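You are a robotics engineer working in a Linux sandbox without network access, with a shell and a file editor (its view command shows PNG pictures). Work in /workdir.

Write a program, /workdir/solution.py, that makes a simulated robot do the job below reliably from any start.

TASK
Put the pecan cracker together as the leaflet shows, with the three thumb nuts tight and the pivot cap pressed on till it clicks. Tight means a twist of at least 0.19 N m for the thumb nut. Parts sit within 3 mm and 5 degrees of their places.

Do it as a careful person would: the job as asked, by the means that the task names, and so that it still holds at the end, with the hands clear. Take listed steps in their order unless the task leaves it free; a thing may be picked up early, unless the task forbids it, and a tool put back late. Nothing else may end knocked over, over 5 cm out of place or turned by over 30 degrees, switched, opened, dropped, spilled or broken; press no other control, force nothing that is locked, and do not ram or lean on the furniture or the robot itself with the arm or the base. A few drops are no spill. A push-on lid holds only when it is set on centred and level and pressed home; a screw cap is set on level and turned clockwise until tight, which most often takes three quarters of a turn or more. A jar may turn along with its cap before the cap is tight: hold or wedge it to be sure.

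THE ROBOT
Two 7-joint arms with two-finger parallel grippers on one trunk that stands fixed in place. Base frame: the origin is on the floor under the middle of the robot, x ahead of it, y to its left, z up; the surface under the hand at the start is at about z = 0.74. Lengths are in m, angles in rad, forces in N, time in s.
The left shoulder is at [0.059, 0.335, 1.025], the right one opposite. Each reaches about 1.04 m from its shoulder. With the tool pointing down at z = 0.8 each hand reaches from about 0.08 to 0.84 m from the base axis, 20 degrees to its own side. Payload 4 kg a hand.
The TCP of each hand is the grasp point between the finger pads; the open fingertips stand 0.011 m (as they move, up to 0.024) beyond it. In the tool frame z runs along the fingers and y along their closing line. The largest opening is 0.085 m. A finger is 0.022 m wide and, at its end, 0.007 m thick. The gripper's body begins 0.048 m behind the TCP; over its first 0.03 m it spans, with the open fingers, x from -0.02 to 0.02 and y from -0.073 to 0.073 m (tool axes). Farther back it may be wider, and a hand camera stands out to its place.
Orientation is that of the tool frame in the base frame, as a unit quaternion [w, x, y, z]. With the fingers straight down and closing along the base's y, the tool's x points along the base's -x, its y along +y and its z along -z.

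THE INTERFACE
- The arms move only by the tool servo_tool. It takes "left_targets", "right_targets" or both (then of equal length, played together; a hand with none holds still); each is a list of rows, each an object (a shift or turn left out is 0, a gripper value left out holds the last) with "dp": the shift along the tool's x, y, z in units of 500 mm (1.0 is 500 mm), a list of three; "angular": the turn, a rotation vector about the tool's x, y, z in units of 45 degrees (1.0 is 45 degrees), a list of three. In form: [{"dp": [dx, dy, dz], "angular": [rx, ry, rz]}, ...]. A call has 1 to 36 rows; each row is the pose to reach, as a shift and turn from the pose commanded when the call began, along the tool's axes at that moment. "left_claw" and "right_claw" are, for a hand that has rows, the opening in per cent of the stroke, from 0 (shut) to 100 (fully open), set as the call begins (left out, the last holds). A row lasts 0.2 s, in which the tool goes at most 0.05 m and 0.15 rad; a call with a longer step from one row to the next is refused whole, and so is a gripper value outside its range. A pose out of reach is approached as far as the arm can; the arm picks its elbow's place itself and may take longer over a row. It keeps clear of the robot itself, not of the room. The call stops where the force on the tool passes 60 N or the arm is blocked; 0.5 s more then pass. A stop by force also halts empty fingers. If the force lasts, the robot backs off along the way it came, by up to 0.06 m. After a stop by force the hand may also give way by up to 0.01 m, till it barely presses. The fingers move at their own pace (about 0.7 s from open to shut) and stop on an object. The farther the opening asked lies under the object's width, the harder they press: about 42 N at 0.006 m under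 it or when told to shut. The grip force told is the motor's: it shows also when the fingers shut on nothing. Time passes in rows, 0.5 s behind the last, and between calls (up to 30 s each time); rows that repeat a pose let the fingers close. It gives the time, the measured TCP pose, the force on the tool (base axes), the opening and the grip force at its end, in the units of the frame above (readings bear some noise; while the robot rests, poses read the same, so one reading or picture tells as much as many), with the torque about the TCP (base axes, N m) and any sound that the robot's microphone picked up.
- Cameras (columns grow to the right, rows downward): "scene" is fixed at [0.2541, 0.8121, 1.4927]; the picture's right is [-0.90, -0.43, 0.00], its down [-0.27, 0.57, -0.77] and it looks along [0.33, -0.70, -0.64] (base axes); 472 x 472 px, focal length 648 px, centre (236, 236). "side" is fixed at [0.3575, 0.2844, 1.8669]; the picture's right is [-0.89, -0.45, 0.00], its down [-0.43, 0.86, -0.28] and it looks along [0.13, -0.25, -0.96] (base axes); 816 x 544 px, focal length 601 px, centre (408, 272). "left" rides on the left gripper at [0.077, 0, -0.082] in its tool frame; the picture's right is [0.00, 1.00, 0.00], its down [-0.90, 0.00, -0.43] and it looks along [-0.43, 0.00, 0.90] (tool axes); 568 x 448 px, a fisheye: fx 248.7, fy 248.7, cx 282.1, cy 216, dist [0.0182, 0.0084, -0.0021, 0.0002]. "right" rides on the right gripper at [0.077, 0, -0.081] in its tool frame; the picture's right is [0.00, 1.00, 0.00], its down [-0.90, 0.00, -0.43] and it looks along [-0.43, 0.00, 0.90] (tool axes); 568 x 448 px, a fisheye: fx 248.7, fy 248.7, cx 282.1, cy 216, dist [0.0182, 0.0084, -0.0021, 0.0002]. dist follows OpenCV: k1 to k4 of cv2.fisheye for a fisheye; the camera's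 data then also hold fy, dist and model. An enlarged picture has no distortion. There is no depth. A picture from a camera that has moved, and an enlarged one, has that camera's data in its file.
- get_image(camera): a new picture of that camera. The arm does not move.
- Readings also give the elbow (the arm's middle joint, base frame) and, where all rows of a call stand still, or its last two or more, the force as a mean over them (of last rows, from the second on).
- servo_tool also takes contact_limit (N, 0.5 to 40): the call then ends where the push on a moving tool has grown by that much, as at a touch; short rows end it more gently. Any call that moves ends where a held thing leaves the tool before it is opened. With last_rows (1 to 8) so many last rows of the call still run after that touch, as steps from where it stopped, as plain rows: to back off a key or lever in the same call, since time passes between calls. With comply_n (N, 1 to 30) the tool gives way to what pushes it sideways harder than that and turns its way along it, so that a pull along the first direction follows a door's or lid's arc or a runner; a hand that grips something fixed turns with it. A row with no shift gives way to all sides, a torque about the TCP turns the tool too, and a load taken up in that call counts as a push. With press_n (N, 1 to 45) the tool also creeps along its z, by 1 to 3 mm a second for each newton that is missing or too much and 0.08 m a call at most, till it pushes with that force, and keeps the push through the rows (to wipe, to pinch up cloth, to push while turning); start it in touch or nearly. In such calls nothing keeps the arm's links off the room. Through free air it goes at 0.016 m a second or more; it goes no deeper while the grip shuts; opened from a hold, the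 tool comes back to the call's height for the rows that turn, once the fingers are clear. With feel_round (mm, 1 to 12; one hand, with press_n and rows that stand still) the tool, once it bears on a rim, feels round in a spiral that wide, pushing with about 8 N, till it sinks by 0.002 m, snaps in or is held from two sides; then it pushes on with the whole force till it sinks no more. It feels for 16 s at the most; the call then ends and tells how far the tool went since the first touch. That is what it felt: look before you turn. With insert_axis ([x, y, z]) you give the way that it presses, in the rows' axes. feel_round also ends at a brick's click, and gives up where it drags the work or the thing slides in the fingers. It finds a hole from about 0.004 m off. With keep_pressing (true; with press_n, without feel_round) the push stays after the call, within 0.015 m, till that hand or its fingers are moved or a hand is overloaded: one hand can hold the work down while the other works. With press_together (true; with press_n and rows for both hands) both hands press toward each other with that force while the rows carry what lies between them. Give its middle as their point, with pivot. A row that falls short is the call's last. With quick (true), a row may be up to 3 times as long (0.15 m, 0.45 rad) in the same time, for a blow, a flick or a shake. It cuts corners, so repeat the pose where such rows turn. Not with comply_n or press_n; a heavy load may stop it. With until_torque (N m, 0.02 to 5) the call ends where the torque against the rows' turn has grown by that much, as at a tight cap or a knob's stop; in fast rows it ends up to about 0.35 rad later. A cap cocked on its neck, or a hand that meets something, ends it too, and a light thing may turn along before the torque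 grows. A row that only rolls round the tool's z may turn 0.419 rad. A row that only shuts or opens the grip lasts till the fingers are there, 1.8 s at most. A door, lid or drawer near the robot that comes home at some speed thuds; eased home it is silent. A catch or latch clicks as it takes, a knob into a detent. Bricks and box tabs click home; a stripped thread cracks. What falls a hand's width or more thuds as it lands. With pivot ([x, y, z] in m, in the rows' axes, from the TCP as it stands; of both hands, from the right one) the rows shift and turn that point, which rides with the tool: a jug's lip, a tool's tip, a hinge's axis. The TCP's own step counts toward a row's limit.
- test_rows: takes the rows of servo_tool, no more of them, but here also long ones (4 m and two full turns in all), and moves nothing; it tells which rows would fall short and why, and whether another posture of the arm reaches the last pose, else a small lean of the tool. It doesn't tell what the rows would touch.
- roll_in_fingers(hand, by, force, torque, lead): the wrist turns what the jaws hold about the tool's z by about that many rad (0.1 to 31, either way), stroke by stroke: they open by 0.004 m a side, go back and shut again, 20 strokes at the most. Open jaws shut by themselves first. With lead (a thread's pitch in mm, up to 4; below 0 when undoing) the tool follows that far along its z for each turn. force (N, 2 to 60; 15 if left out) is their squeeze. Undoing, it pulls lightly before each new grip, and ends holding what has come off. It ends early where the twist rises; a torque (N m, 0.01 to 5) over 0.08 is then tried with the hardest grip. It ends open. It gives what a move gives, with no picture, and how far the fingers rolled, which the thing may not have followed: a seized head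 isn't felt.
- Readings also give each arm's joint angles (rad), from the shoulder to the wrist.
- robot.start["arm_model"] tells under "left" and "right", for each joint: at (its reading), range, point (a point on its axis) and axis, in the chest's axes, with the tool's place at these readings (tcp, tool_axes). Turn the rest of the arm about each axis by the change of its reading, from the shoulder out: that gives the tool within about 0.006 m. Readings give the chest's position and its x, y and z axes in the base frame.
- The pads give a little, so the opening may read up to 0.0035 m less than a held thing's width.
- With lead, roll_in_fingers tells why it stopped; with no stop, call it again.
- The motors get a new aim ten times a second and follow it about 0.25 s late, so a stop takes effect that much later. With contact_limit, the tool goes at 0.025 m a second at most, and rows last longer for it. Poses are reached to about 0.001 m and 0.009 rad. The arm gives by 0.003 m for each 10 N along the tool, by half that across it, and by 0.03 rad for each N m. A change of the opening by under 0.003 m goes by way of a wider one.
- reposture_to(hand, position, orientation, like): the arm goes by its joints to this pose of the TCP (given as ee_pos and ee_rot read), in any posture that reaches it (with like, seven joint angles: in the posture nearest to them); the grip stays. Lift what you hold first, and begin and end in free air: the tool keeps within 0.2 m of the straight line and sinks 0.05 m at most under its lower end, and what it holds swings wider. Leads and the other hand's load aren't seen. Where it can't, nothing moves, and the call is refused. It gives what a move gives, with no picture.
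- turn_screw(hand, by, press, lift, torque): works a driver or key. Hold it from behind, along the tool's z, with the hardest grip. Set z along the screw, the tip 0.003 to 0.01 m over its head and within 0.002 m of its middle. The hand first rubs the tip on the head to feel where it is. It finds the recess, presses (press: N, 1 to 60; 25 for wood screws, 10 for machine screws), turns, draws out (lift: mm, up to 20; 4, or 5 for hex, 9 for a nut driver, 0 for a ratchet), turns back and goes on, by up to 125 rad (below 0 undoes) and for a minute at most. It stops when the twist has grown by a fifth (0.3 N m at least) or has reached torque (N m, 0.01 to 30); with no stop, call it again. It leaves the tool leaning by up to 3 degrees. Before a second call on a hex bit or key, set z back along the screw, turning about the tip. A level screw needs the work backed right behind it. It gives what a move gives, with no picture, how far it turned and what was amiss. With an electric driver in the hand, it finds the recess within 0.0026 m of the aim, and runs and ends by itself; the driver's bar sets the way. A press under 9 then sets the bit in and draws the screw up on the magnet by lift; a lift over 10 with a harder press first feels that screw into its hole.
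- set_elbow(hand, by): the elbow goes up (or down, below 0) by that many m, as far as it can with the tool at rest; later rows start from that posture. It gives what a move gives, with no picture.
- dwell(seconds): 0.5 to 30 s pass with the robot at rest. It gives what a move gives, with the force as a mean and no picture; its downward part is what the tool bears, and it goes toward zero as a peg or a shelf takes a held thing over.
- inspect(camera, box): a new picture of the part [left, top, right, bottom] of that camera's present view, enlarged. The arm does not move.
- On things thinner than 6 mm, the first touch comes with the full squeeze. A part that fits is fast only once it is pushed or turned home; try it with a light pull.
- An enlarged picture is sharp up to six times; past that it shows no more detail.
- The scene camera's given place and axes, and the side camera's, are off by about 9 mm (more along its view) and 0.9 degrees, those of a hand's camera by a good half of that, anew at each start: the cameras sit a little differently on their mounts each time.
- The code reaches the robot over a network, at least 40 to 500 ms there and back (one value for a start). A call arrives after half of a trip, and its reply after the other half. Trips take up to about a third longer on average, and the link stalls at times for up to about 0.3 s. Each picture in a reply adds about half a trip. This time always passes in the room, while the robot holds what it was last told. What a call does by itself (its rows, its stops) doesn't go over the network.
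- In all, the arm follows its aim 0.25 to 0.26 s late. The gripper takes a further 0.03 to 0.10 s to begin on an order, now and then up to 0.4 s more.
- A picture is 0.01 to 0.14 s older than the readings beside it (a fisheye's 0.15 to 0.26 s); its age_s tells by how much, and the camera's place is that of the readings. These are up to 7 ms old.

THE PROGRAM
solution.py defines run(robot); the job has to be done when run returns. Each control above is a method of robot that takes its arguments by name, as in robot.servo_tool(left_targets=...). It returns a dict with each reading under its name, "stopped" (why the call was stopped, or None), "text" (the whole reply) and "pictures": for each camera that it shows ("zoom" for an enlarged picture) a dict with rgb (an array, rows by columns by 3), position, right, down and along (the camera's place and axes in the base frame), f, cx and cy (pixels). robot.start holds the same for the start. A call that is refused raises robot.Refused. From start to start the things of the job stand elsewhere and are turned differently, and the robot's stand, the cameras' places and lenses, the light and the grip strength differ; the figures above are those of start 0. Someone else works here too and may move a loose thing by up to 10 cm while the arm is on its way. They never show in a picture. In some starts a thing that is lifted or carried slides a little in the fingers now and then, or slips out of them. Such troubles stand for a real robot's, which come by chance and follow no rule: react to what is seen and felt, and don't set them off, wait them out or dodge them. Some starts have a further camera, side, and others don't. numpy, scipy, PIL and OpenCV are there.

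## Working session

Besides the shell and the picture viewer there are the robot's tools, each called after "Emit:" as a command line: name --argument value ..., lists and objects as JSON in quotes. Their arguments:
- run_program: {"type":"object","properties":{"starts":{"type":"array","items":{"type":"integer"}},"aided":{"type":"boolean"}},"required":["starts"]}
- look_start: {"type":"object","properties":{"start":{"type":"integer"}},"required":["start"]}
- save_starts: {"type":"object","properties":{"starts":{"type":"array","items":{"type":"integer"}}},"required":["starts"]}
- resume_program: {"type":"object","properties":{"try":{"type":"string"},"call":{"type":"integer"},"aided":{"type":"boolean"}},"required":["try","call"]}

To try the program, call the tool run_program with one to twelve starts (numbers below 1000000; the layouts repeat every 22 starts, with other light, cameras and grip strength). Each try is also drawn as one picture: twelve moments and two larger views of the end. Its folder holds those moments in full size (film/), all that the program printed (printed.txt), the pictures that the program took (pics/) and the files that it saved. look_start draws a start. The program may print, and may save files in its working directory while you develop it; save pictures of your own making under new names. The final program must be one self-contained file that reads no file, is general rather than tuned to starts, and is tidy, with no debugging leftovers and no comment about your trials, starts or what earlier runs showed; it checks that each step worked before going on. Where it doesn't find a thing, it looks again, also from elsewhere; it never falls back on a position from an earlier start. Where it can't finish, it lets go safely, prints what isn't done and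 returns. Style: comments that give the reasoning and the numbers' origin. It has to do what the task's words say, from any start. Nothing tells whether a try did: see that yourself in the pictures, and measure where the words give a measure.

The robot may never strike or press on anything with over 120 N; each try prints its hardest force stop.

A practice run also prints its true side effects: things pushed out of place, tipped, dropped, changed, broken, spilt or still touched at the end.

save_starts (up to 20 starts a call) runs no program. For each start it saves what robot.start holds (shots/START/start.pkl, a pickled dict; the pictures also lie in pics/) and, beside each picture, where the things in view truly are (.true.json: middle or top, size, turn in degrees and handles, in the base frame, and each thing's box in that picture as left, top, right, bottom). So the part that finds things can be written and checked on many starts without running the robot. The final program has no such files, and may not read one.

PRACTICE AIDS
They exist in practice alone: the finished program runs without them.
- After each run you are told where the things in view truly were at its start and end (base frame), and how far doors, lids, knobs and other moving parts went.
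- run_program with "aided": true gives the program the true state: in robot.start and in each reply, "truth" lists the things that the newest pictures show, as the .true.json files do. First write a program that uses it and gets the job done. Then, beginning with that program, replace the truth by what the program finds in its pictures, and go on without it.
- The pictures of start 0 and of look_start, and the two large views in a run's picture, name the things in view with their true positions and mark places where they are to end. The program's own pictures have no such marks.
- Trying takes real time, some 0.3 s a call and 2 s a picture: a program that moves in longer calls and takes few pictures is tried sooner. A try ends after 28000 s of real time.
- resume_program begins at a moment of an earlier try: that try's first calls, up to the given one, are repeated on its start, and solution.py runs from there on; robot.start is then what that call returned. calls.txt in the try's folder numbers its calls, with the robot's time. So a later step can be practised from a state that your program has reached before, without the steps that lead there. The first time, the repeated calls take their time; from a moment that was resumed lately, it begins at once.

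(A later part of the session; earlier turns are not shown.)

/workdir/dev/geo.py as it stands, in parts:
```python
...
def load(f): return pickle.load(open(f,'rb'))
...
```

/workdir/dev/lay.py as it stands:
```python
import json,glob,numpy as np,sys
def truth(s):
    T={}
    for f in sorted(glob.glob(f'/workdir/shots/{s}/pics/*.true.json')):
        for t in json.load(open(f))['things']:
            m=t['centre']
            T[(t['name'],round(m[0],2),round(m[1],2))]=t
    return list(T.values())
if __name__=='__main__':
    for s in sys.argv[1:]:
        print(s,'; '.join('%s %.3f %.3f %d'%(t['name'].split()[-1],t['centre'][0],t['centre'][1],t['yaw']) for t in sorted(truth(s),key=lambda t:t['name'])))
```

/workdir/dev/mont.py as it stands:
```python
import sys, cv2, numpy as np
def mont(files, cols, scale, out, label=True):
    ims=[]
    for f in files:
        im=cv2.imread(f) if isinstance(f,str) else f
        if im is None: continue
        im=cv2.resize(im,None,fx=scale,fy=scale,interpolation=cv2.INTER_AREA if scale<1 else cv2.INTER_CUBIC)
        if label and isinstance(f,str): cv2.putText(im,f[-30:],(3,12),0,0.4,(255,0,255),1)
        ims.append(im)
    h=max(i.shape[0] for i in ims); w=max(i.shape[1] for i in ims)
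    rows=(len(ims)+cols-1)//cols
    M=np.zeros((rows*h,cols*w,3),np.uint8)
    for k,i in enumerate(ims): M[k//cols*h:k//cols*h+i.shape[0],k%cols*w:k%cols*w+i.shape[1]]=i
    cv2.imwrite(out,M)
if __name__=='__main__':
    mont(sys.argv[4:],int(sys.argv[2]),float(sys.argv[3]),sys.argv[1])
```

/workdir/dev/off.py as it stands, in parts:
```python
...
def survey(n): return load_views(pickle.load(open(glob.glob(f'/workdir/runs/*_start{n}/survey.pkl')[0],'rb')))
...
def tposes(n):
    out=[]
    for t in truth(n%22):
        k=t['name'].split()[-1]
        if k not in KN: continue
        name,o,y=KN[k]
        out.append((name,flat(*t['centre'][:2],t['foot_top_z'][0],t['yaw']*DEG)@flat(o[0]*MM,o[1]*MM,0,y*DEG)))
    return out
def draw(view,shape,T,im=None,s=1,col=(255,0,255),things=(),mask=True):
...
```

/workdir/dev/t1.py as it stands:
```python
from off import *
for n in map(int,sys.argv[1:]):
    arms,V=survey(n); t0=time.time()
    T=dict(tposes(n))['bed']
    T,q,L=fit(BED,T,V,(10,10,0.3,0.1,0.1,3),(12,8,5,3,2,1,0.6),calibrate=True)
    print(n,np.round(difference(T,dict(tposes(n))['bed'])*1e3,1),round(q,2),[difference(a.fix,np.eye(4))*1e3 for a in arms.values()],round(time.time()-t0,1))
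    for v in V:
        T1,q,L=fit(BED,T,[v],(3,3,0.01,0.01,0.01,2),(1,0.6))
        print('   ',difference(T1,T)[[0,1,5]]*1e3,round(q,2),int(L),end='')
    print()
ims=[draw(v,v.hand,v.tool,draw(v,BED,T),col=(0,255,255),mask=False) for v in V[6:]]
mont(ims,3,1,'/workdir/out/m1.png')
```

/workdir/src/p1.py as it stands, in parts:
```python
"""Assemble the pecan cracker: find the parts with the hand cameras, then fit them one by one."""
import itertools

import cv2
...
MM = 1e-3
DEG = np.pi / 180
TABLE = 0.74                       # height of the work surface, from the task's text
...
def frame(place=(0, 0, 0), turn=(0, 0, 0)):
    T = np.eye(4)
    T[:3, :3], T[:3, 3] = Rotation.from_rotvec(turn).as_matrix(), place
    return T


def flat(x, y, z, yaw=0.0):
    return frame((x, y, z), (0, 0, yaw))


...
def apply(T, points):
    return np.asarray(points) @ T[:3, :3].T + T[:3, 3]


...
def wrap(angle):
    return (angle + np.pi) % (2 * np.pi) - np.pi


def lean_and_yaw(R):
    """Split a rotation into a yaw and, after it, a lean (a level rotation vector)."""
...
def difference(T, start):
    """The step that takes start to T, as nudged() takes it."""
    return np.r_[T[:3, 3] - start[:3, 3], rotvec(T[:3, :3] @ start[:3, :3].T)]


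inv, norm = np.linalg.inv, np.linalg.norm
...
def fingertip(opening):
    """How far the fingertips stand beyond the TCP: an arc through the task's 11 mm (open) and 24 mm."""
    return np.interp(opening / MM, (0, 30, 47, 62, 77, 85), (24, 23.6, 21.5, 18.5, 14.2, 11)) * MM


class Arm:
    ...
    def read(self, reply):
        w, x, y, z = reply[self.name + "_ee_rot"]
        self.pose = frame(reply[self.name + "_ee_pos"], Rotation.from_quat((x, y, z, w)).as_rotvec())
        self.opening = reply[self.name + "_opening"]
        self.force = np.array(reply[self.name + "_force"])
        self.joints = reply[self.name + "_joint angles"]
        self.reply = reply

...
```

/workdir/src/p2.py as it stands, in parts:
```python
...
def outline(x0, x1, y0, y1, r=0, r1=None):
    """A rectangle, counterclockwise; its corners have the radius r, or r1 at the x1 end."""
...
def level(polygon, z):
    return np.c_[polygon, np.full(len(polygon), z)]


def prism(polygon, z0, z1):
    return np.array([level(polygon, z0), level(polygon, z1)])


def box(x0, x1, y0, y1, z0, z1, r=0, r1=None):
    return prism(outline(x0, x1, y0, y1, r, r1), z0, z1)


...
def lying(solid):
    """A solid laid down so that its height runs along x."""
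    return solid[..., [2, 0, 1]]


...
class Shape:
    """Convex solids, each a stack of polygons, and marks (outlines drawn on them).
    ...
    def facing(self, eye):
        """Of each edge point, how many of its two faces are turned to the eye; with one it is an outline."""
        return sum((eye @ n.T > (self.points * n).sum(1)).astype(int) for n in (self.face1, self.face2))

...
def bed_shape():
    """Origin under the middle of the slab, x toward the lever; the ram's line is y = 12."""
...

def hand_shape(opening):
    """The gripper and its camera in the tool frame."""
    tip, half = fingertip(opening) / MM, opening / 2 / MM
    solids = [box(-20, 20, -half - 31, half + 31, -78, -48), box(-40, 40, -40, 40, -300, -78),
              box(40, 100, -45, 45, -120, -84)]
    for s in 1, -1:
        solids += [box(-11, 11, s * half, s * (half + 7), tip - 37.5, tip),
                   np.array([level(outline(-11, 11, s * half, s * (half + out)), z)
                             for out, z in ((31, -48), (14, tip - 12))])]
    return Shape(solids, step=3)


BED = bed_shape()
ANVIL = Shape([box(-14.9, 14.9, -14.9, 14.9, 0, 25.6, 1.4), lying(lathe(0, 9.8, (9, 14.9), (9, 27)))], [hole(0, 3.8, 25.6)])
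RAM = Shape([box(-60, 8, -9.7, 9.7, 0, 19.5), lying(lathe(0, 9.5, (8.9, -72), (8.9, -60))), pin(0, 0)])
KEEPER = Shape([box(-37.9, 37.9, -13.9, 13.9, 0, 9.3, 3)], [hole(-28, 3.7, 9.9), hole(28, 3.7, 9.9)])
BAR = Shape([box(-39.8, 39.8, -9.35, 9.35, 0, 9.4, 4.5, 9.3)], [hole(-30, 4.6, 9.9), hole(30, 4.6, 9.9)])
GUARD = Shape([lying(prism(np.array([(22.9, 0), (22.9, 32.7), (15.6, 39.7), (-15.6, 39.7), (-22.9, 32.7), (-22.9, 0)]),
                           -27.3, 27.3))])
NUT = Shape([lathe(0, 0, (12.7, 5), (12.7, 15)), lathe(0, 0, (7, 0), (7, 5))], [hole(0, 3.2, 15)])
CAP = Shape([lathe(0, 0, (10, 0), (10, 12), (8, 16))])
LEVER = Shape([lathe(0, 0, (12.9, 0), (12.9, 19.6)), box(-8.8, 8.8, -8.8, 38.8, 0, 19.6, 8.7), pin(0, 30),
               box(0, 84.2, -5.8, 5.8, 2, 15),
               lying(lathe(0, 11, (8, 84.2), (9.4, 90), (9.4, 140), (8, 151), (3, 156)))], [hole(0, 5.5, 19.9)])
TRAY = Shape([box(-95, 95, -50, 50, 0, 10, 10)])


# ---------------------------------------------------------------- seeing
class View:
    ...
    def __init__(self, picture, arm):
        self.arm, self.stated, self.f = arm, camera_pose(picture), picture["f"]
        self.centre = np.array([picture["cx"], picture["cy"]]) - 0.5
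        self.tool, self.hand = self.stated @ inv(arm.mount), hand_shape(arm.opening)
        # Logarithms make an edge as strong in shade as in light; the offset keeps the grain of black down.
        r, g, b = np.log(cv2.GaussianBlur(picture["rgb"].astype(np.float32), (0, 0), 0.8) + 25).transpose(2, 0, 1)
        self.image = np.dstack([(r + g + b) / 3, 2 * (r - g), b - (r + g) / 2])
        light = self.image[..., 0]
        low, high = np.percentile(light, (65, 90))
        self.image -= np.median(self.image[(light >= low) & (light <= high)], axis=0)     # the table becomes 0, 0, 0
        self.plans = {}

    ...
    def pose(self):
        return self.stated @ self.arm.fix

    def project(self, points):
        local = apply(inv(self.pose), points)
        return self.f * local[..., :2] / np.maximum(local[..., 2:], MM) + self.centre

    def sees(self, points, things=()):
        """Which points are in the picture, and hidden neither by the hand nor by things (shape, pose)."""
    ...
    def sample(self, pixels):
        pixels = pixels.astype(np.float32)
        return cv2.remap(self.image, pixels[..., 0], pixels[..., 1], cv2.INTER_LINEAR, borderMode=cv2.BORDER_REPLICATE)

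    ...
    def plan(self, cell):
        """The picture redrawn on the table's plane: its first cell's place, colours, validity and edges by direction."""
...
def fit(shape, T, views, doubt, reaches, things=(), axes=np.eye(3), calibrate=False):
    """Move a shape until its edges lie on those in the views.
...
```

View /workdir/out/m1.png

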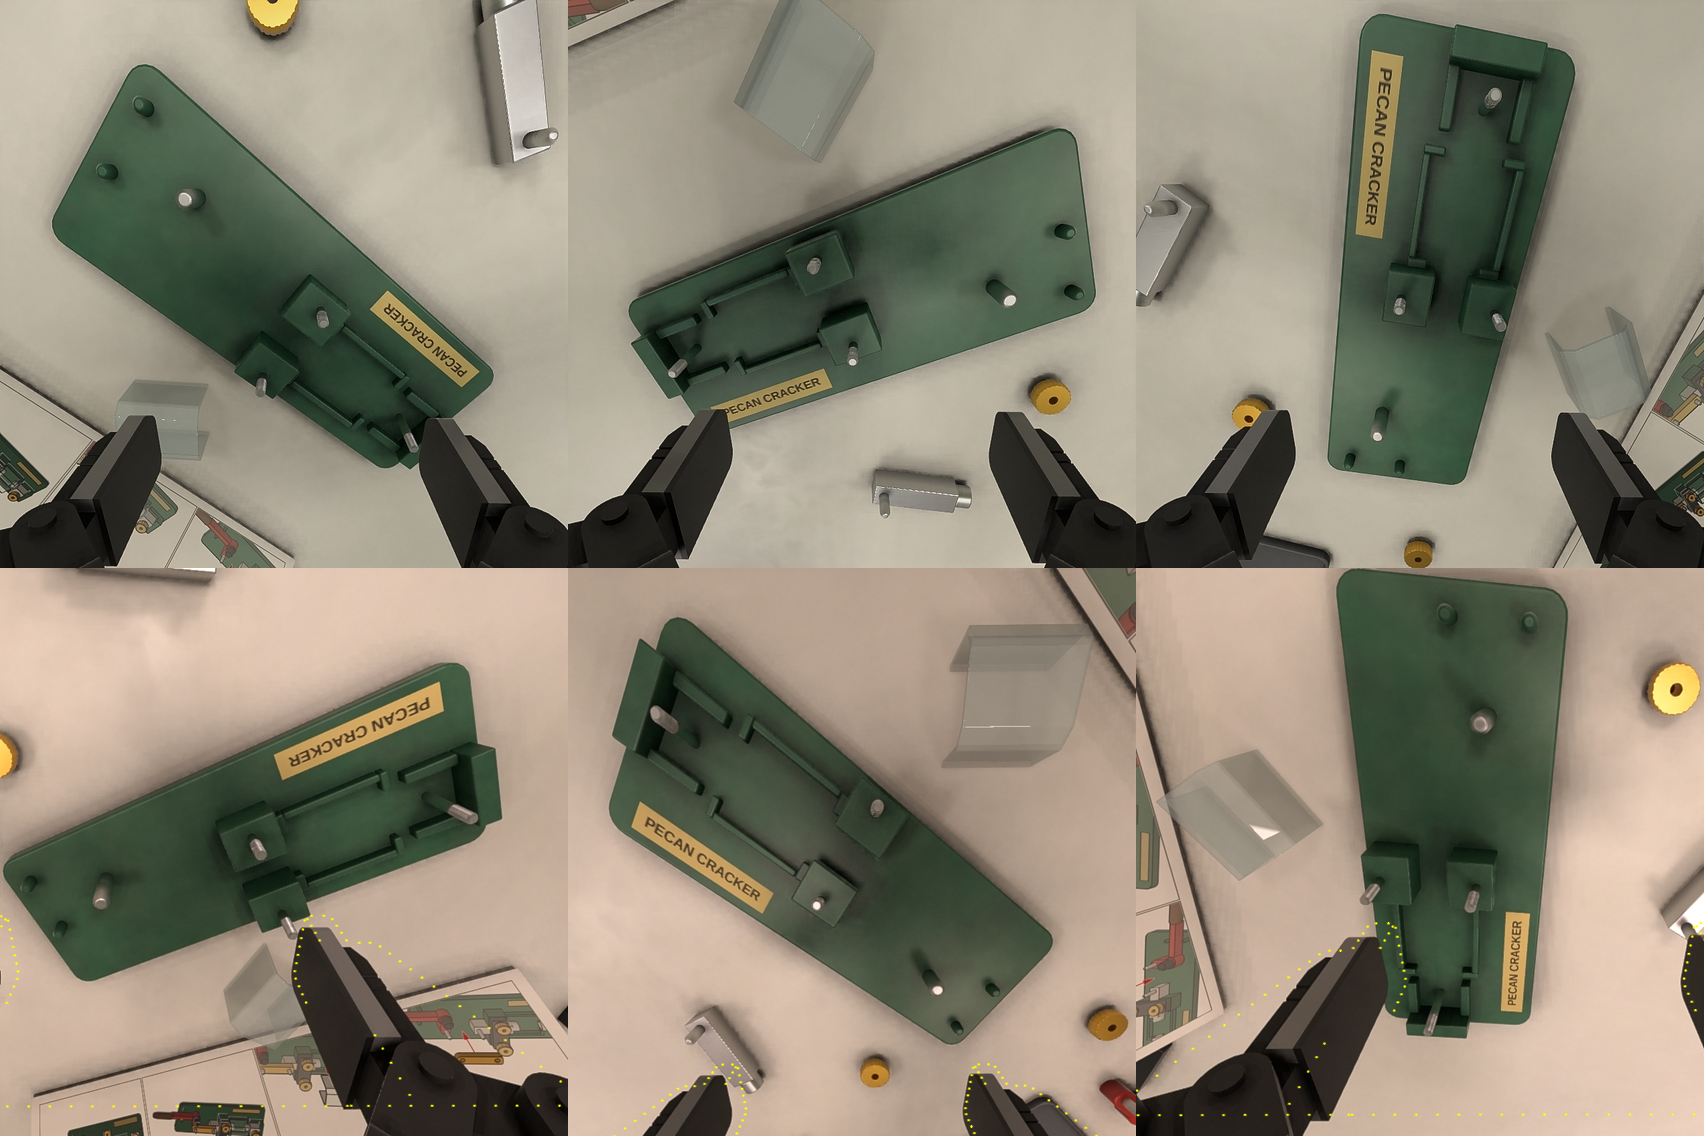

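```bash
cd /workdir; python3 - <<'EOF'
s=open('src/p2.py').read()
a=s.index('def hand_shape'); b=s.index('BED = bed_shape()')
s=s[:a]+'''@functools.cache
def hand_shape(opening, whole=True):
    """The gripper at an opening (whole mm) in the tool frame; else its fingers alone, as its camera sees them."""
    tip, half = fingertip(opening * MM) / MM, opening / 2
    solids = [box(-20, 20, -half - 31, half + 31, -78, -48)]
    for s in 1, -1:
        solids += [box(-11, 11, s * half, s * (half + 7), tip - 37.5, tip),
                   np.array([level(outline(-11, 11, s * half, s * (half + out)), z)
                             for out, z in ((31, -48), (14, tip - 12))])]
    if whole:
        solids += [box(-40, 40, -40, 40, -300, -78), box(40, 100, -45, 45, -120, -72)]
    return Shape(solids, step=3)


'''+s[b:]
s=s.replace("hand_shape(arm.opening)","hand_shape(round(arm.opening / MM), False)")
open('src/p2.py','w').write(s)
s=open('src/p1.py').read()
s=s.replace("import itertools\n","import functools\nimport itertools\n")
open('src/p1.py','w').write(s)
EOF
cd dev; python3 t1.py 126 110 111 115 120
```

```text
126 [ 0.3 -0.1  0.5  0.7 -0.4 -4.6] 0.83 [array([-1.12,  1.95,  1.71,  9.43, -5.86, -1.49]), array([ 0.27, -4.01, -3.99, -1.77, -3.04,  2.1 ])] 2.6
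    [ 0.1   0.17 -1.03] 0.93 823    [-0.07  0.18  2.81] 0.93 209    [-0.08 -0.1   1.94] 0.92 340    [0.23 0.26 0.35] 0.84 1260    [-0.1  -0.09  0.11] 0.88 267    [0. 0. 0.] 0.0 0    [ 0.25 -0.35  0.35] 0.82 1113    [ 0.16 -0.25  1.38] 0.87 1200    [ 0.17 -0.41  0.67] 0.54 1178    [-0.17  0.03 -0.82] 0.92 1206    [-0.07  0.23 -0.32] 0.93 1236    [-0.2   0.07  0.5 ] 0.95 1174
110 [ 0.2 -0.1 -0.2 -0.3  1.3 -2.8] 0.9 [array([ 0.78, -1.1 ,  8.1 , -1.  ,  2.26, -5.41]), array([-3.66, -2.69,  4.7 ,  7.83,  4.16,  6.97])] 3.8
    [0.31 0.52 1.92] 0.92 221    [-0.29 -0.21  3.32] 0.85 260    [-0.02  0.14  0.61] 0.9 1260    [ 0.15 -0.06  0.13] 0.95 1221    [-0.18  0.05  1.58] 0.76 1065    [0.3  0.21 0.25] 0.95 896    [0.07 0.05 0.37] 0.91 1245    [-0.11  0.31 -0.16] 0.91 1167    [ 0.    0.1  -0.55] 0.94 1222    [ 0.02 -0.11 -0.14] 0.92 1205    [-0.09 -0.09 -0.62] 0.92 1225    [ 0.01 -0.24  0.31] 0.91 1200
111 [-1.3  0.5  0.1 -1.2  0.7 -5. ] 0.82 [array([ 3.97, -3.54, -1.71, -0.37, -6.72, -4.38]), array([  2.83,  -4.29,   0.04,  -3.28, -10.68,  -9.71])] 4.8
    [-0.43 -0.27  3.68] 0.92 340    [-0.25  1.96  3.7 ] 0.89 456    [-0.07  0.2  -0.83] 0.88 1134    [-0.12 -0.09 -1.01] 0.88 1250    [-0.02 -0.14 -1.29] 0.89 929    [ 0.07 -0.55 -1.94] 0.86 615    [-0.43  0.23 -1.41] 0.76 1165    [-0.18 -0.14 -0.57] 0.93 1213    [-0.29  0.07 -1.26] 0.9 1283    [ 0.61 -0.34  4.54] 0.79 1227    [0.59 0.32 4.7 ] 0.89 1228    [ 0.35 -0.09  3.78] 0.85 1168
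115 [ 0.3 -0.2 -0.1 -2.1 -1.9 -5.4] 0.88 [array([  5.6 ,  -5.71, -12.88,  -5.61,  -5.1 ,  -0.53]), array([ 0.41,  3.19, 14.69, -9.12, -5.2 ,  4.87])] 4.5
    [-0.1  -0.16  4.26] 0.9 298    [-0.51  0.44  0.07] 0.8 452    [ 0.2  -0.13 -1.03] 0.92 1051    [-0.2   0.1  -1.18] 0.94 1245    [ 0.04 -0.18 -0.91] 0.93 938    [-0.16 -0.61 -3.03] 0.94 852    [-0.37  0.17 -1.51] 0.89 1130    [-0.27  0.02 -0.42] 0.89 1204    [-0.32  0.05 -1.08] 0.93 1239    [ 0.25 -0.1   1.63] 0.93 1197    [0.37 0.14 1.74] 0.92 1228    [ 0.4  -0.02  2.63] 0.91 1134
120 [-1.2  0.7  0.2 -1.1 -1.4  7.4] 0.88 [array([ 0.2 ,  5.26, -7.72, 15.64, -6.74, -9.11]), array([ 2.66, -1.38,  5.03, -1.37,  4.18,  1.06])] 3.6
    [-0.77  0.15  3.79] 0.85 92    [-0.88  0.81  2.38] 0.9 286    [-0.15 -0.32 -0.84] 0.96 761    [-0.15 -0.06 -1.27] 0.95 1201    [ 0.25  0.89 -0.28] 0.92 1202    [-0.01 -0.21 -0.9 ] 0.92 988    [-0.06 -0.06 -0.63] 0.94 1129    [-0.15  0.13  0.78] 0.93 1165    [-0.11  0.08 -0.77] 0.92 1297    [ 0.47 -0.14  4.05] 0.92 1211    [ 0.39 -0.23  3.28] 0.87 1261    [ 0.43 -0.05  4.77] 0.89 1085
```

View /workdir/out/m1.png

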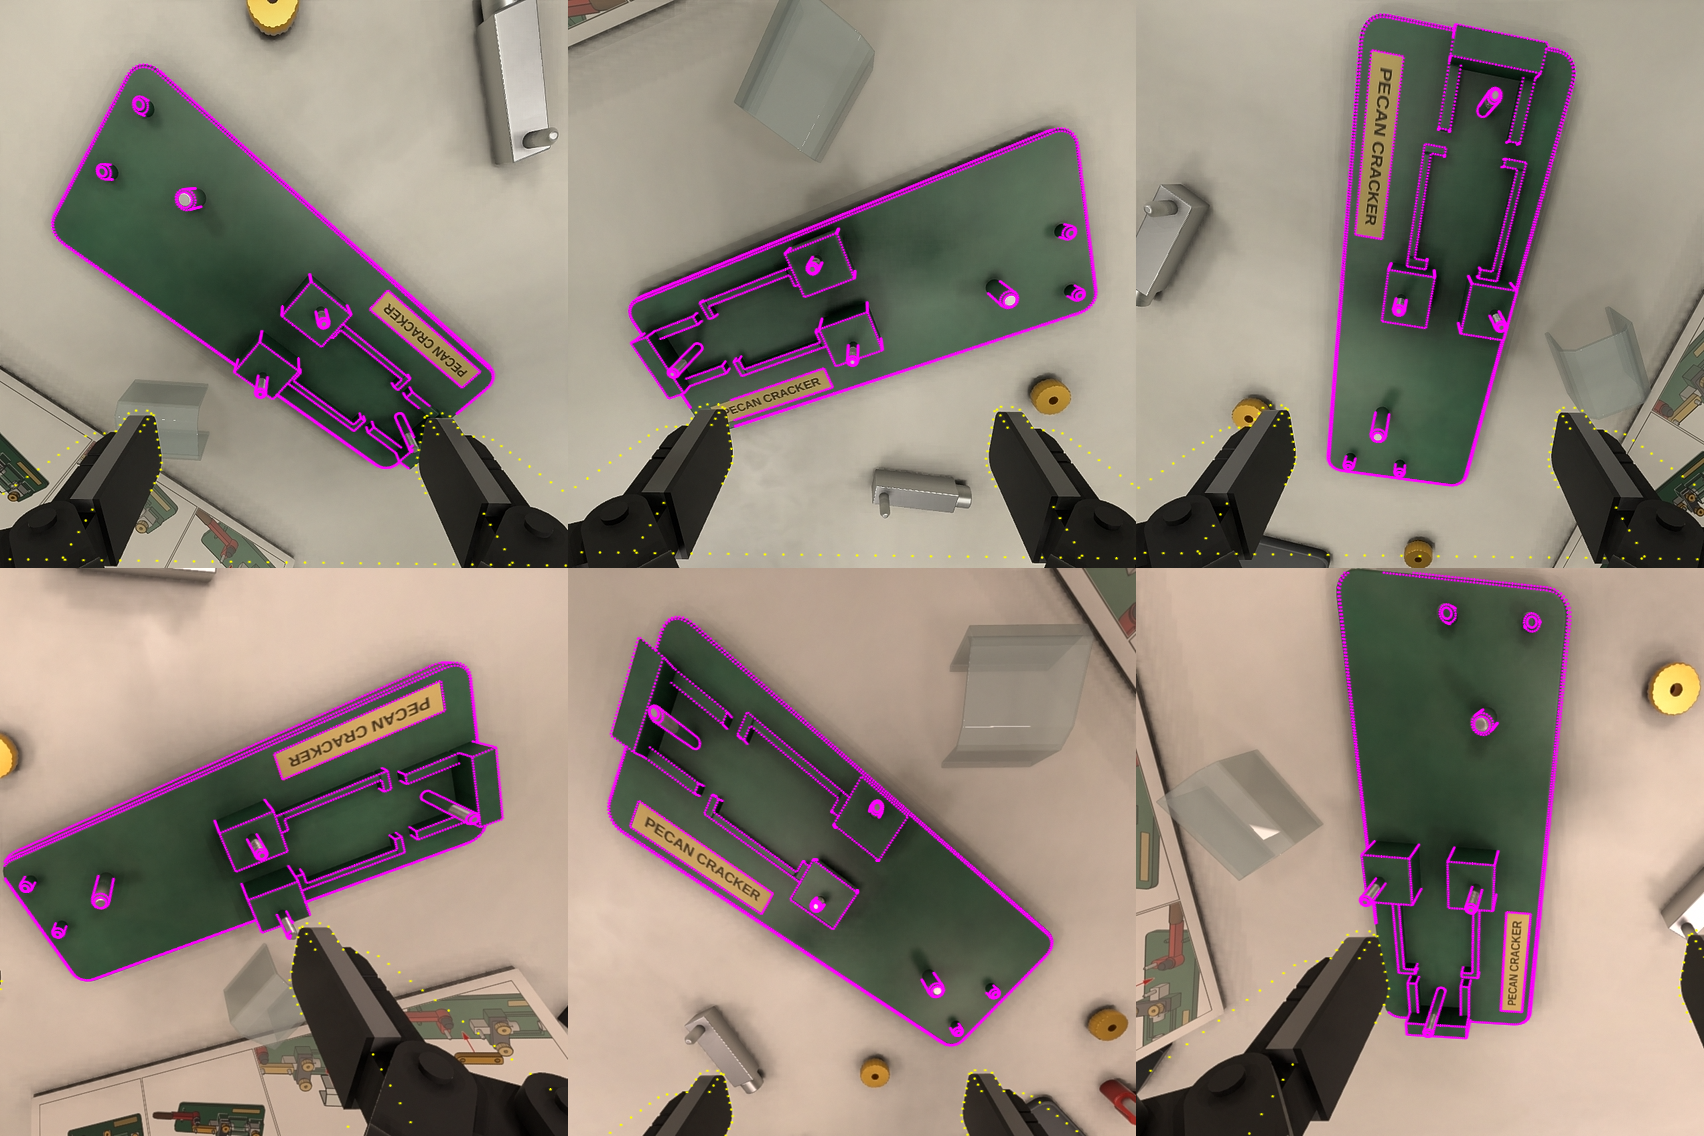

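```bash
cd /workdir/dev; cat > t1.py <<'EOF'
from off import *
for n in map(int,sys.argv[1:]):
    arms,V=survey(n); t0=time.time()
    T0=dict(tposes(n))['bed']
    for name,a in arms.items():
        W=[v for v in V if v.arm is a]
        T,q,L=fit(BED,T0,W,(10,10,0.3,0.1,0.1,3),(12,8,5,3,3,2,2,1,1,1,0.6,0.6),calibrate=True)
        print(n,name[0],np.round(difference(T,T0)*1e3,1),round(q,2),difference(a.fix,np.eye(4))*1e3,end='')
        for v in W[-3:]:
            T1,q,L=fit(BED,T,[v],(3,3,0.01,0.01,0.01,2),(1,0.6))
            print('   ',difference(T1,T)[[0,1,5]]*1e3,round(q,2),end='')
        print()
    T,q,L=fit(BED,T,V,(10,10,0.3,0.1,0.1,3),(3,2,2,1,1,1,0.6,0.6),calibrate=True)
    print(n,'b',np.round(difference(T,T0)*1e3,1),round(q,2),[difference(a.fix,np.eye(4))*1e3 for a in arms.values()])
    for v in V[6:]:
        T1,q,L=fit(BED,T,[v],(3,3,0.01,0.01,0.01,2),(1,0.6))
        print('   ',difference(T1,T)[[0,1,5]]*1e3,round(q,2),end='')
    print()
EOF
python3 t1.py 126 111 115 120
```

```text
126 l [ 1.2 -0.6 -0.1 -0.4 -0.1 -2.7] 0.87 [-1.3   0.86  0.75  6.07 -4.69 -2.53]    [ 0.04 -0.14 -0.05] 0.87    [-0.02 -0.05  0.14] 0.94    [-0.05  0.07 -0.19] 0.78
126 r [ 0.1  0.1  0.  -0.2 -1.9 -3. ] 0.93 [ 0.08 -4.42 -3.55 -2.71 -2.03  0.26]    [-0.02 -0.12 -0.53] 0.91    [0.05 0.09 0.23] 0.93    [-0.06  0.03  0.57] 0.95
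126 b [ 0.3 -0.1  0.5  0.7 -0.9 -4.4] 0.83 [array([-1.14,  2.05,  1.73,  9.67, -5.86, -1.35]), array([ 0.26, -4.03, -3.99, -1.86, -2.97,  1.98])]
    [ 0.27 -0.36 -0.03] 0.82    [ 0.14 -0.24  1.18] 0.88    [ 0.16 -0.46  0.41] 0.54    [-0.17  0.02 -0.83] 0.92    [-0.06  0.22 -0.31] 0.93    [-0.19  0.07  0.49] 0.95
111 l [-1.6  0.5  0.2 -1.2  0.7 -6.4] 0.86 [ 3.84 -3.02 -1.73  1.07 -6.52 -3.78]    [ 0.02  0.21 -0.05] 0.76    [ 0.04 -0.07  0.24] 0.93    [-0.04 -0.01 -0.29] 0.91
111 r [-0.6  0.4  0.  -0.9 -0.8 -5.5] 0.85 [  3.55  -3.81  -0.22  -1.46 -13.87  -5.22]    [ 0.1  -0.36  0.18] 0.82    [0.08 0.25 0.22] 0.92    [-0.13  0.07  0.77] 0.91
111 b [-1.3  0.5  0.1 -1.2  0.4 -5.1] 0.81 [array([ 3.97, -3.52, -1.74, -0.35, -6.72, -4.34]), array([  2.84,  -4.26,   0.01,  -3.25, -10.69,  -9.71])]
    [-0.42  0.23 -1.38] 0.76    [-0.18 -0.14 -0.5 ] 0.93    [-0.29  0.07 -1.16] 0.9    [ 0.62 -0.34  4.55] 0.78    [0.6  0.32 4.82] 0.89    [ 0.36 -0.08  3.8 ] 0.84
115 l [-0.  -0.1 -0.2 -1.2 -1.1 -6.1] 0.92 [  5.44  -5.24 -12.99  -3.89  -4.46  -0.51]    [ 0.02  0.18 -0.16] 0.92    [ 0.01 -0.03  0.28] 0.91    [-0.01 -0.01 -0.05] 0.93
115 r [ 0.6 -0.2  0.2 -2.1 -1.3 -4.7] 0.91 [ 0.7   3.37 14.44 -9.06 -6.24  5.88]    [-0.01 -0.05 -0.33] 0.93    [ 0.02  0.05 -0.15] 0.92    [-0.02  0.06  0.85] 0.91
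115 b [ 0.3 -0.2  0.  -2.2 -2.3 -5.6] 0.88 [array([  5.58,  -5.67, -12.98,  -5.62,  -5.04,  -0.5 ]), array([ 0.38,  3.24, 14.59, -9.07, -5.07,  4.87])]
    [-0.36  0.17 -1.5 ] 0.89    [-0.24  0.01 -0.25] 0.89    [-0.3   0.05 -0.92] 0.93    [ 0.26 -0.1   1.76] 0.93    [0.39 0.14 1.99] 0.92    [ 0.43 -0.04  2.82] 0.91
120 l [-1.3  0.7  0.1 -0.3 -0.   6.8] 0.93 [ 0.14  5.33 -7.73 16.04 -6.55 -8.68]    [ 0.01 -0.16 -0.16] 0.94    [-0.04  0.02  0.89] 0.93    [-0.01  0.04 -0.35] 0.92
120 r [-0.5  0.4  0.  -0.5 -0.4  6.5] 0.91 [ 3.05 -1.04  4.68  0.04  1.83  5.4 ]    [ 0.01 -0.06  0.39] 0.95    [-0.    0.01 -0.55] 0.89    [-0.01  0.06  0.55] 0.92
120 b [-1.2  0.7  0.2 -1.2 -1.5  7.2] 0.88 [array([ 0.2 ,  5.3 , -7.78, 15.72, -6.78, -8.99]), array([ 2.67, -1.36,  4.98, -1.34,  4.15,  1.12])]
    [-0.06 -0.07 -0.56] 0.94    [-0.14  0.13  0.86] 0.93    [-0.1   0.08 -0.69] 0.92    [ 0.47 -0.14  4.15] 0.92    [ 0.4  -0.23  3.41] 0.87    [ 0.45 -0.05  4.88] 0.89
```

```bash
cd /workdir/dev; cat > t2.py <<'EOF'
from off import *
C={}
for n in range(110,132):
    arms,V=survey(n); T0=dict(tposes(n))['bed']; C[n]={}
    for name,a in arms.items():
        W=[v for v in V if v.arm is a]
        T,q,L=fit(BED,T0,W,(10,10,0.3,0.1,0.1,3),(12,8,5,3,2,1,1,0.6),calibrate=True)
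        C[n][name]=(a.fix,T); 
    print(n,round(q,2),difference(C[n]['left'][1],C[n]['right'][1])*1e3)
pickle.dump(C,open('../out/cal.pkl','wb'))
EOF
python3 t2.py | tr '\n' ';'; cat >> off.py <<'EOF'
def csurvey(n):
    arms,V=survey(n); C=pickle.load(open('/workdir/out/cal.pkl','rb'))[n]
    for k,a in arms.items(): a.fix,a.bed=C[k]
    return arms,V
EOF
cat > t3.py <<'EOF'
from off import *
SH=dict(bed=BED,anvil=ANVIL,ram=RAM,keeper=KEEPER,lever=LEVER,bar=BAR,guard=GUARD,nut=NUT,cap=CAP,tray=TRAY)
PT=dict(bed=[(x,y,14) for x in(30,60,110) for y in(-40,20,40)],anvil=[(x,y,26) for x in(-9,9) for y in(-9,9)],ram=[(x,0,20) for x in(-50,-40,-30,-20)],keeper=[(x,y,10) for x in(-15,0,15) for y in(-7,7)],
 lever=[(x,0,16) for x in(25,40,55,70)],bar=[(x,0,10) for x in(-18,-6,6,18)],guard=[(x,y,40) for x in(-15,15) for y in(-7,7)],nut=[(8,0,15),(-8,0,15),(0,8,15),(0,-8,15)],cap=[(4,0,16),(-4,0,16),(0,4,16),(0,-4,16)],tray=[(x,y,4) for x in(-70,0,70) for y in(-30,30)])
D={k:[] for k in SH}; Q={k:[] for k in SH}
for n in range(110,132):
    arms,V=csurvey(n)
    for k,T in tposes(n):
        for v in V:
            P=apply(T,np.array(PT[k])*MM)
            if v.sees(P).all(): D[k].append(np.median(v.sample(v.project(P)[None])[0],axis=0))
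        T1,q,L=fit(SH[k],T,V[:6],(3,3,1,0.5,0.5,3),(2,1.5)); Q[k].append(q)
for k,d in D.items():
    print(k,len(d),'q',np.percentile(Q[k],(0,10,50,100))); print('   ',*[np.percentile(np.array(d)[:,c],(0,2,10,50,90,98,100)) for c in range(3)])
EOF
python3 t3.py
```

```text
110 0.91 [ 0.04  0.3  -0.32 -0.    0.23 -1.13];111 0.85 [-1.04  0.09  0.17 -0.28  1.56 -0.86];112 0.88 [-0.28  0.72  0.29 -3.11  0.28 -3.93];113 0.9 [-0.15  0.65 -0.03  0.77  0.75 -1.67];114 0.92 [ 0.52  0.73 -0.19 -0.07  0.13 -0.  ];115 0.91 [-0.68  0.1  -0.36  0.84  0.26 -1.4 ];116 0.89 [-0.68 -0.48  0.41 -2.42 -1.27  0.2 ];117 0.8 [ -0.1   -0.45   0.22  -2.18   0.31 -34.08];118 0.9 [ 0.78  0.44 -0.28 -0.83 -0.59  0.48];119 0.88 [-0.94 -0.26  0.09 -1.02  1.21  2.97];120 0.91 [-0.81  0.32  0.03  0.22  0.38  0.29];121 0.86 [-0.71  0.1   1.33  0.13  1.27 -2.86];122 0.92 [ 0.48  0.66  0.19 -1.27 -0.5   2.31];123 0.93 [ 0.35 -0.88 -0.04 -1.28 -0.95  7.2 ];124 0.94 [ 0.   -0.77 -0.17 -1.16  0.68  0.98];125 0.87 [  0.88   0.51   0.31  -1.75   1.16 -10.77];126 0.93 [ 1.02 -0.69 -0.09 -0.16  1.57  0.16];127 0.93 [-0.19 -0.59  0.12  0.35 -0.5   2.72];128 0.87 [-0.81  0.45 -0.36 -2.17  0.87 -1.51];129 0.89 [ 0.51  0.93 -0.39 -2.83 -0.19 -0.99];130 0.89 [ -0.53  -0.05  -0.22  -1.99  -0.42 -12.32];131 0.9 [-0.26  1.    0.62 -0.11  1.37 -0.77];bed 181 q [0.82 0.85 0.88 0.92]
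    [-1.08 -1.   -0.95 -0.8  -0.57 -0.48 -0.43] [-0.7  -0.69 -0.65 -0.55 -0.4  -0.34 -0.3 ] [-0.03 -0.01  0.    0.01  0.02  0.03  0.04]
anvil 58 q [0.66 0.76 0.8  0.88]
    [-0.62 -0.57 -0.46 -0.22  0.26  0.33  0.36] [-0.21 -0.15 -0.1  -0.06 -0.01 -0.    0.09] [-0.05 -0.01  0.    0.03  0.1   0.18  0.18]
ram 73 q [0.63 0.66 0.78 0.9 ]
    [-0.54 -0.52 -0.47 -0.33  0.09  0.22  0.28] [-0.12 -0.11 -0.08 -0.05 -0.02 -0.01  0.09] [-0.05 -0.02  0.    0.02  0.05  0.1   0.11]
keeper 60 q [0.79 0.82 0.9  0.97]
    [-1.49 -1.4  -1.35 -1.23 -0.9  -0.79 -0.67] [-0.14 -0.12 -0.1  -0.08 -0.05  0.03  0.11] [0.02 0.04 0.06 0.07 0.09 0.12 0.12]
lever 61 q [0.58 0.73 0.83 0.91]
    [-1.03 -1.   -0.96 -0.86 -0.66 -0.43 -0.21] [0.54 1.02 1.44 1.77 1.87 1.92 1.94] [-0.54 -0.53 -0.51 -0.48 -0.38 -0.26 -0.12]
bar 63 q [0.65 0.8  0.9  0.98]
    [-0.83 -0.78 -0.76 -0.5   0.09  0.2   0.23] [-0.19 -0.17 -0.08  0.38  0.41  0.43  0.45] [-0.82 -0.82 -0.81 -0.77 -0.25  0.01  0.1 ]
guard 65 q [0.78 0.82 0.86 0.92]
    [-0.37 -0.32 -0.27 -0.19 -0.12  0.05  0.19] [-0.13 -0.12 -0.12 -0.09 -0.08 -0.07  0.04] [-0.02  0.01  0.02  0.03  0.04  0.05  0.05]
nut 222 q [0.42 0.67 0.77 0.96]
    [-0.99 -0.82 -0.77 -0.55  0.08  0.22  0.31] [-0.22 -0.16  0.01  0.38  0.41  0.42  0.44] [-0.82 -0.81 -0.79 -0.75 -0.41  0.06  0.12]
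cap 70 q [0.49 0.55 0.73 0.98]
    [-1.34 -1.22 -1.13 -1.   -0.82 -0.61 -0.49] [-0.05 -0.05 -0.03 -0.01  0.02  0.07  0.08] [-0.02  0.    0.02  0.04  0.05  0.06  0.07]
tray 47 q [0.64 0.67 0.79 0.88]
    [-0.93 -0.89 -0.76 -0.68 -0.55 -0.52 -0.49] [-0.06 -0.06 -0.05 -0.04 -0.02  0.01  0.02] [0.03 0.03 0.05 0.06 0.07 0.07 0.07]
```

```bash
cd /workdir/dev; cat > t4.py <<'EOF'
from off import *
def leaf(top=150,z0=2,w=210):
    return Shape([lying(prism(np.array([(0,z0),(193,z0),(top,265)])*[-1,1],-w,w)[:,::-1])],step=3)
arms,V=csurvey(126)
best=[]
for top in (100,110,120,130,140,150,160,170):
    S=leaf(top)
    T=flat(0.855,-0.15,TABLE,90*DEG)
    T,q,L=fit(S,T,V,(30,30,0.3,0.1,0.1,10),(25,15,10,6,3,2))
    print(top,T[:3,3]*1e3,lean_and_yaw(T)[1]/DEG,round(q,2),int(L)); best.append((q,top,T))
q,top,T=max(best,key=lambda b:b[0]); S=leaf(top)
mont([draw(v,S,T) for v in (V[0],V[3],V[4])],3,1,'/workdir/out/m1.png')
EOF
python3 t4.py
```

```text
100 [ 873.63 -163.13  741.57] 94.44516788102268 0.79 950
110 [ 873.56 -163.04  741.63] 94.45565359801456 0.8 952
120 [ 873.45 -162.97  741.74] 94.46273455390347 0.81 950
130 [ 873.66 -162.91  741.51] 94.38417726420751 0.83 949
140 [ 873.83 -162.89  741.33] 94.3265138278273 0.83 949
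150 [ 873.79 -163.05  741.41] 94.35362781736528 0.84 950
160 [ 873.33 -163.21  741.87] 94.45894462870423 0.83 951
170 [ 873.26 -163.24  741.95] 94.46531054393458 0.82 951
```

View /workdir/out/m1.png

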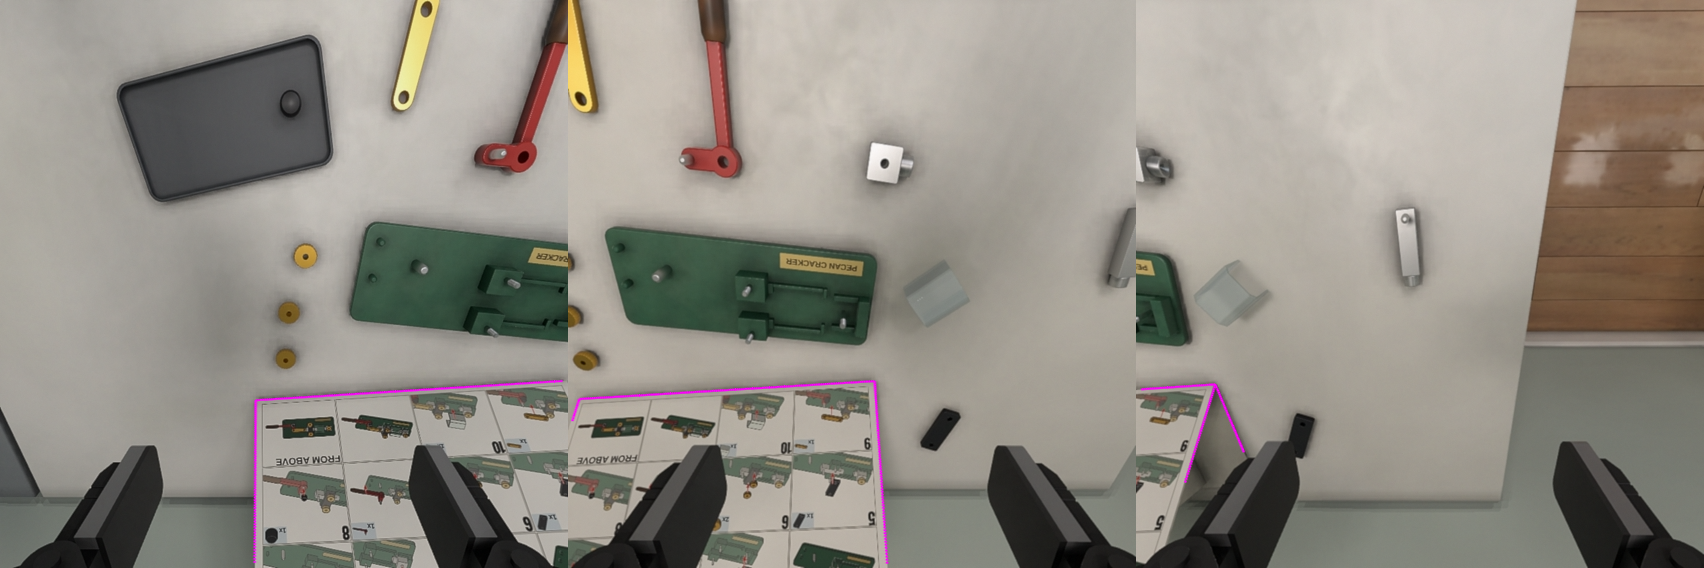

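```bash
cd /workdir; python3 - <<'EOF'
s=open('src/p2.py').read()
s=s.replace('''TRAY = Shape([box(-95, 95, -50, 50, 0, 10, 10)])
''','''TRAY = Shape([box(-95, 95, -50, 50, 0, 10, 10)])
LEAFLET = Shape([lying(prism(np.array([(0, 2), (193, 2), (150, 265)]), -210, 210))], step=3)
''')
open('src/p2.py','w').write(s)
EOF
cat > src/p3.py <<'EOF'


# ---------------------------------------------------------------- finding things

# Paints as boxes in a View's three channels (lightness, red against green, blue), measured under many lights.
GREEN = [((-1.3, -0.9, -0.2), (-0.3, -0.25, 0.2))]
RED = [((-1.4, 0.5, -0.8), (0.1, 2.5, 0.0))]
GOLD = [((-1.3, -0.25, -1.1), (0.4, 0.7, -0.2)), ((0.08, -0.3, -0.3), (0.6, 0.3, 0.2))]      # or glaring
BLACK = [((-2.0, -0.22, -0.1), (-0.5, 0.2, 0.2))]
GREY = [((-1.2, -0.2, -0.1), (-0.4, 0.15, 0.2))]
STEEL = [((-0.75, -0.25, -0.12), (0.6, 0.15, 0.25))]
CLEAR = [((-0.5, -0.22, -0.08), (0.0, -0.04, 0.12))]
PRINT = [((-0.9, -0.6, -0.2), (-0.1, -0.12, 0.15))]
TILE = 16


class Kind:
    """What a sort of thing looks like: shape, paint, the turn after which it looks the same, search grid."""

    def __init__(self, name, shape, paint, period=360, cell=1.5, pose=np.eye(4)):
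        self.name, self.shape, self.paint, self.period, self.cell = name, shape, paint, period * DEG, cell * MM
        self.rough = Shape(shape.solids, shape.marks, step=2.5 * cell)
        self.yaws = np.linspace(0, self.period, int(self.period * shape.radius / (3 * self.cell)) + 1, endpoint=False)
        corners = shape.solids[0].reshape(-1, 3) * MM
        inside = corners.mean(0) + 0.62 * (corners - corners.mean(0))
        self.inside = inside[np.linspace(0, len(inside) - 1, 12).astype(int)]

    def painted(self, colours):
        return np.any([((colours > low) & (colours < high)).all(-1) for low, high in self.paint], axis=0)

    def search(self, view, near, span):
        """Slide the outline over the view at every yaw; the best (score, pose) of each tile of the table."""
        origin, colours, ways = view.plan(self.cell)
        paint = (self.painted(colours) * ways[-1]).astype(np.float32)
        pad = TILE + int(2 * self.shape.radius / self.cell)
        layers = np.pad(np.concatenate([ways, paint[None]]), ((0, 0), (pad, pad), (pad, pad)))
        windows = np.lib.stride_tricks.sliding_window_view(layers, (TILE, TILE), axis=(1, 2))
        around = np.ones((TILE + int(self.shape.radius / self.cell),) * 2)
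        worth = cv2.dilate(cv2.dilate(paint, np.ones((3, 3))) * ways[:-1].max(0), around)
        turns = np.array([flat(0, 0, 0, yaw)[:3, :3] for yaw in self.yaws])
        middle, eye = self.shape.middle * (1, 1, 0), view.pose[:3, 3]
        points, inside, tangents = (p @ turns.transpose(0, 2, 1) for p in (
            self.rough.points - middle, self.inside - middle, self.rough.tangents))

        def cells(p):      # where points show on the table's plane, as corners of windows
            ground = eye[:2] + (p - eye)[..., :2] * (eye[2] - TABLE) / np.maximum(eye[2] - p[..., 2:], 0.01)
            index = np.ceil((ground - origin) / self.cell).astype(int) + pad - TILE // 2
            return np.clip(index, 0, np.subtract(windows.shape[1:3], 1)).T

        found = []
        for ij in itertools.product(*(range(TILE // 2, n, TILE) for n in paint.shape)):
            centre = np.r_[origin + np.multiply(ij, self.cell), TABLE]
            if worth[ij] < 0.5 or norm(centre[:2] - near[:2]) > span + TILE * self.cell:
                continue
            yaw, k = np.nonzero(self.rough.facing((eye - centre) @ turns + middle) == 1)
            p, t = points[yaw, k] + centre, tangents[yaw, k]
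            along = t[:, :2] + t[:, 2:] * (p - eye)[:, :2] / np.maximum(eye[2] - p[:, 2:], 0.01)
            way = np.round(np.arctan2(along[:, 0], -along[:, 1]) / (15 * DEG)).astype(int) % 12
            i, j = cells(p)
            weight = (self.rough.weights[k] * norm(along, axis=1).clip(0, 1)).astype(np.float32)
            share = weight * (yaw == np.arange(len(turns))[:, None])
            seen = np.maximum(share @ windows[12, i, j, TILE // 2, TILE // 2], min(0.7, 0.06 / self.shape.radius) * share.sum(1))
            score = share @ windows[way, i, j].reshape(len(k), -1) / seen[:, None]
            i, j = cells(inside + centre)
            score += 0.3 * (windows[13, i, j].mean(0).reshape(score.shape) - 1)
            best, di, dj = np.unravel_index(score.argmax(), (len(turns), TILE, TILE))
            place = centre + np.array([di - TILE // 2, dj - TILE // 2, 0]) * self.cell
            found.append((score.max(), flat(*place, self.yaws[best]) @ frame(-middle)))
        return found

    def paint_share(self, T, views):
        points = apply(T, self.inside)
        hits = np.concatenate([self.painted(view.sample(view.project(points)[None])[0])[view.sees(points)]
                               for view in views])
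        return hits.mean() if len(hits) else 0.0

    def same_place(self, A, B, within):
        return norm(apply(A, self.shape.middle) - apply(B, self.shape.middle)) < within and (
            not self.period or abs(wrap(difference(A, B)[5] * 2 * np.pi / self.period)) < 0.5)


class Thing:
    def __init__(self, kind, pose):
        self.kind, self.shape, self.pose = kind, kind.shape, pose

    @property
    def middle(self):
        return apply(self.pose, self.shape.middle)

    def gap(self, shape, T):
        """The room between this thing and another shape; below 0 they overlap."""
        apart = norm(self.middle - apply(T, shape.middle)) - self.shape.radius - shape.radius
        if apart > 0.03:
            return apart
        between = inv(self.pose) @ T
        return min(self.shape.gap(apply(between, shape.points[::2])), shape.gap(apply(inv(between), self.shape.points[::2])))


KINDS = {kind.name: kind for kind in (
    Kind("bed", BED, GREEN, cell=5), Kind("leaflet", LEAFLET, PRINT, cell=6), Kind("lever", LEVER, RED, cell=2.5),
    Kind("tray", TRAY, GREY, 180, cell=4), Kind("bar", BAR, GOLD), Kind("keeper", KEEPER, BLACK, 180),
    Kind("ram", RAM, STEEL), Kind("anvil", ANVIL, STEEL), Kind("guard", GUARD, CLEAR, 180),
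    Kind("nut", NUT, GOLD, 0), Kind("cap", CAP, BLACK, 0))}


def find(kind, views, others, near=np.zeros(2), span=np.inf, tries=5):
    """The best match for a kind that isn't where another thing is, as (score, pose), or None."""
    found = sorted((c for view in views for c in kind.search(view, near, span)), key=lambda c: -c[0])
    solid = [thing for thing in others if thing.kind.name != "tray"]
    cover = [(thing.shape, thing.pose) for thing in solid if thing.kind.name != "guard"]
    tried, best = [], None
    for score, T in found:
        if score < 0.3 or len(tried) >= tries:
            break
        if any(kind.same_place(T, other, 4 * kind.cell) for other in tried) or any(
                thing.gap(kind.shape, T) < -4 * MM for thing in solid):
            continue
        tried.append(T)
        cell = kind.cell / MM
        T, quality, seen = fit(kind.shape, T, views, (10, 10, 2, 0.5, 0.5, 10), (2.5 * cell, 1.5 * cell, cell, 1.5), cover)
        score = quality * min(1, 0.3 + kind.paint_share(T, views))
        DEBUG.append((kind.name,round(found[0][0],2),round(quality,2),round(score,2),int(seen),apply(T,kind.shape.middle)[:2].round(3)))
        if best is None or score > best[0]:
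            best = score, T
    return best if best and best[0] > 0.4 else None
DEBUG=[]
EOF
cat > dev/t5.py <<'EOF'
from off import *
for n in map(int,sys.argv[1:]):
    arms,V=csurvey(n); t0=time.time(); TR=tposes(n); things=[]; o='%d'%n
    for name in ['bed','leaflet','lever','tray','bar','keeper','ram','anvil','guard','nut','nut','nut','cap']:
        k=KINDS[name]; t1=time.time(); DEBUG.clear()
        b=find(k,V[:6],things)
        if b is None: o+=' %s:NONE'%name; print('   ',DEBUG); continue
        things.append(Thing(k,b[1]))
        sec=max([d[3] for d in DEBUG if norm(d[5]-things[-1].middle[:2])>0.03 and not any(norm(d[5]-T[:2,3])<0.01 and kk==name for kk,T in TR)]+[0])
        if name=='leaflet': o+=' leaf(%.2f %.2f %d) %.2f/%.2f'%(*b[1][:2,3],lean_and_yaw(b[1])[1]/DEG,b[0],sec); continue
        e=min([difference(b[1],T) for kk,T in TR if kk==name],key=lambda d:norm(d[:2]))
        ey=wrap(e[5]*2*np.pi/k.period)*k.period/2/np.pi if k.period else 0
        bad=norm(e[:3])>0.004 or abs(ey)>4*DEG
        o+=' %s %.2f/%.2f%s'%(name[:3],b[0],sec,' BAD%s'%np.r_[e[:3]*1e3,ey/DEG].round() if bad else '')
    print(o,'t=%.0f'%(time.time()-t0),flush=True)
EOF
cd dev; export OMP_NUM_THREADS=1; (python3 t5.py 110 111 112 113 114 115 116 117 118 119 120 > ../out/a.txt 2>&1 & python3 t5.py 121 122 123 124 125 126 127 128 129 130 131 > ../out/b.txt 2>&1; wait); cat ../out/a.txt ../out/b.txt | cut -c1-420
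```

```text
Still running in the background as job /tmp/bash_jobs.1000/6f47b60d6dae (pid 2824).
```

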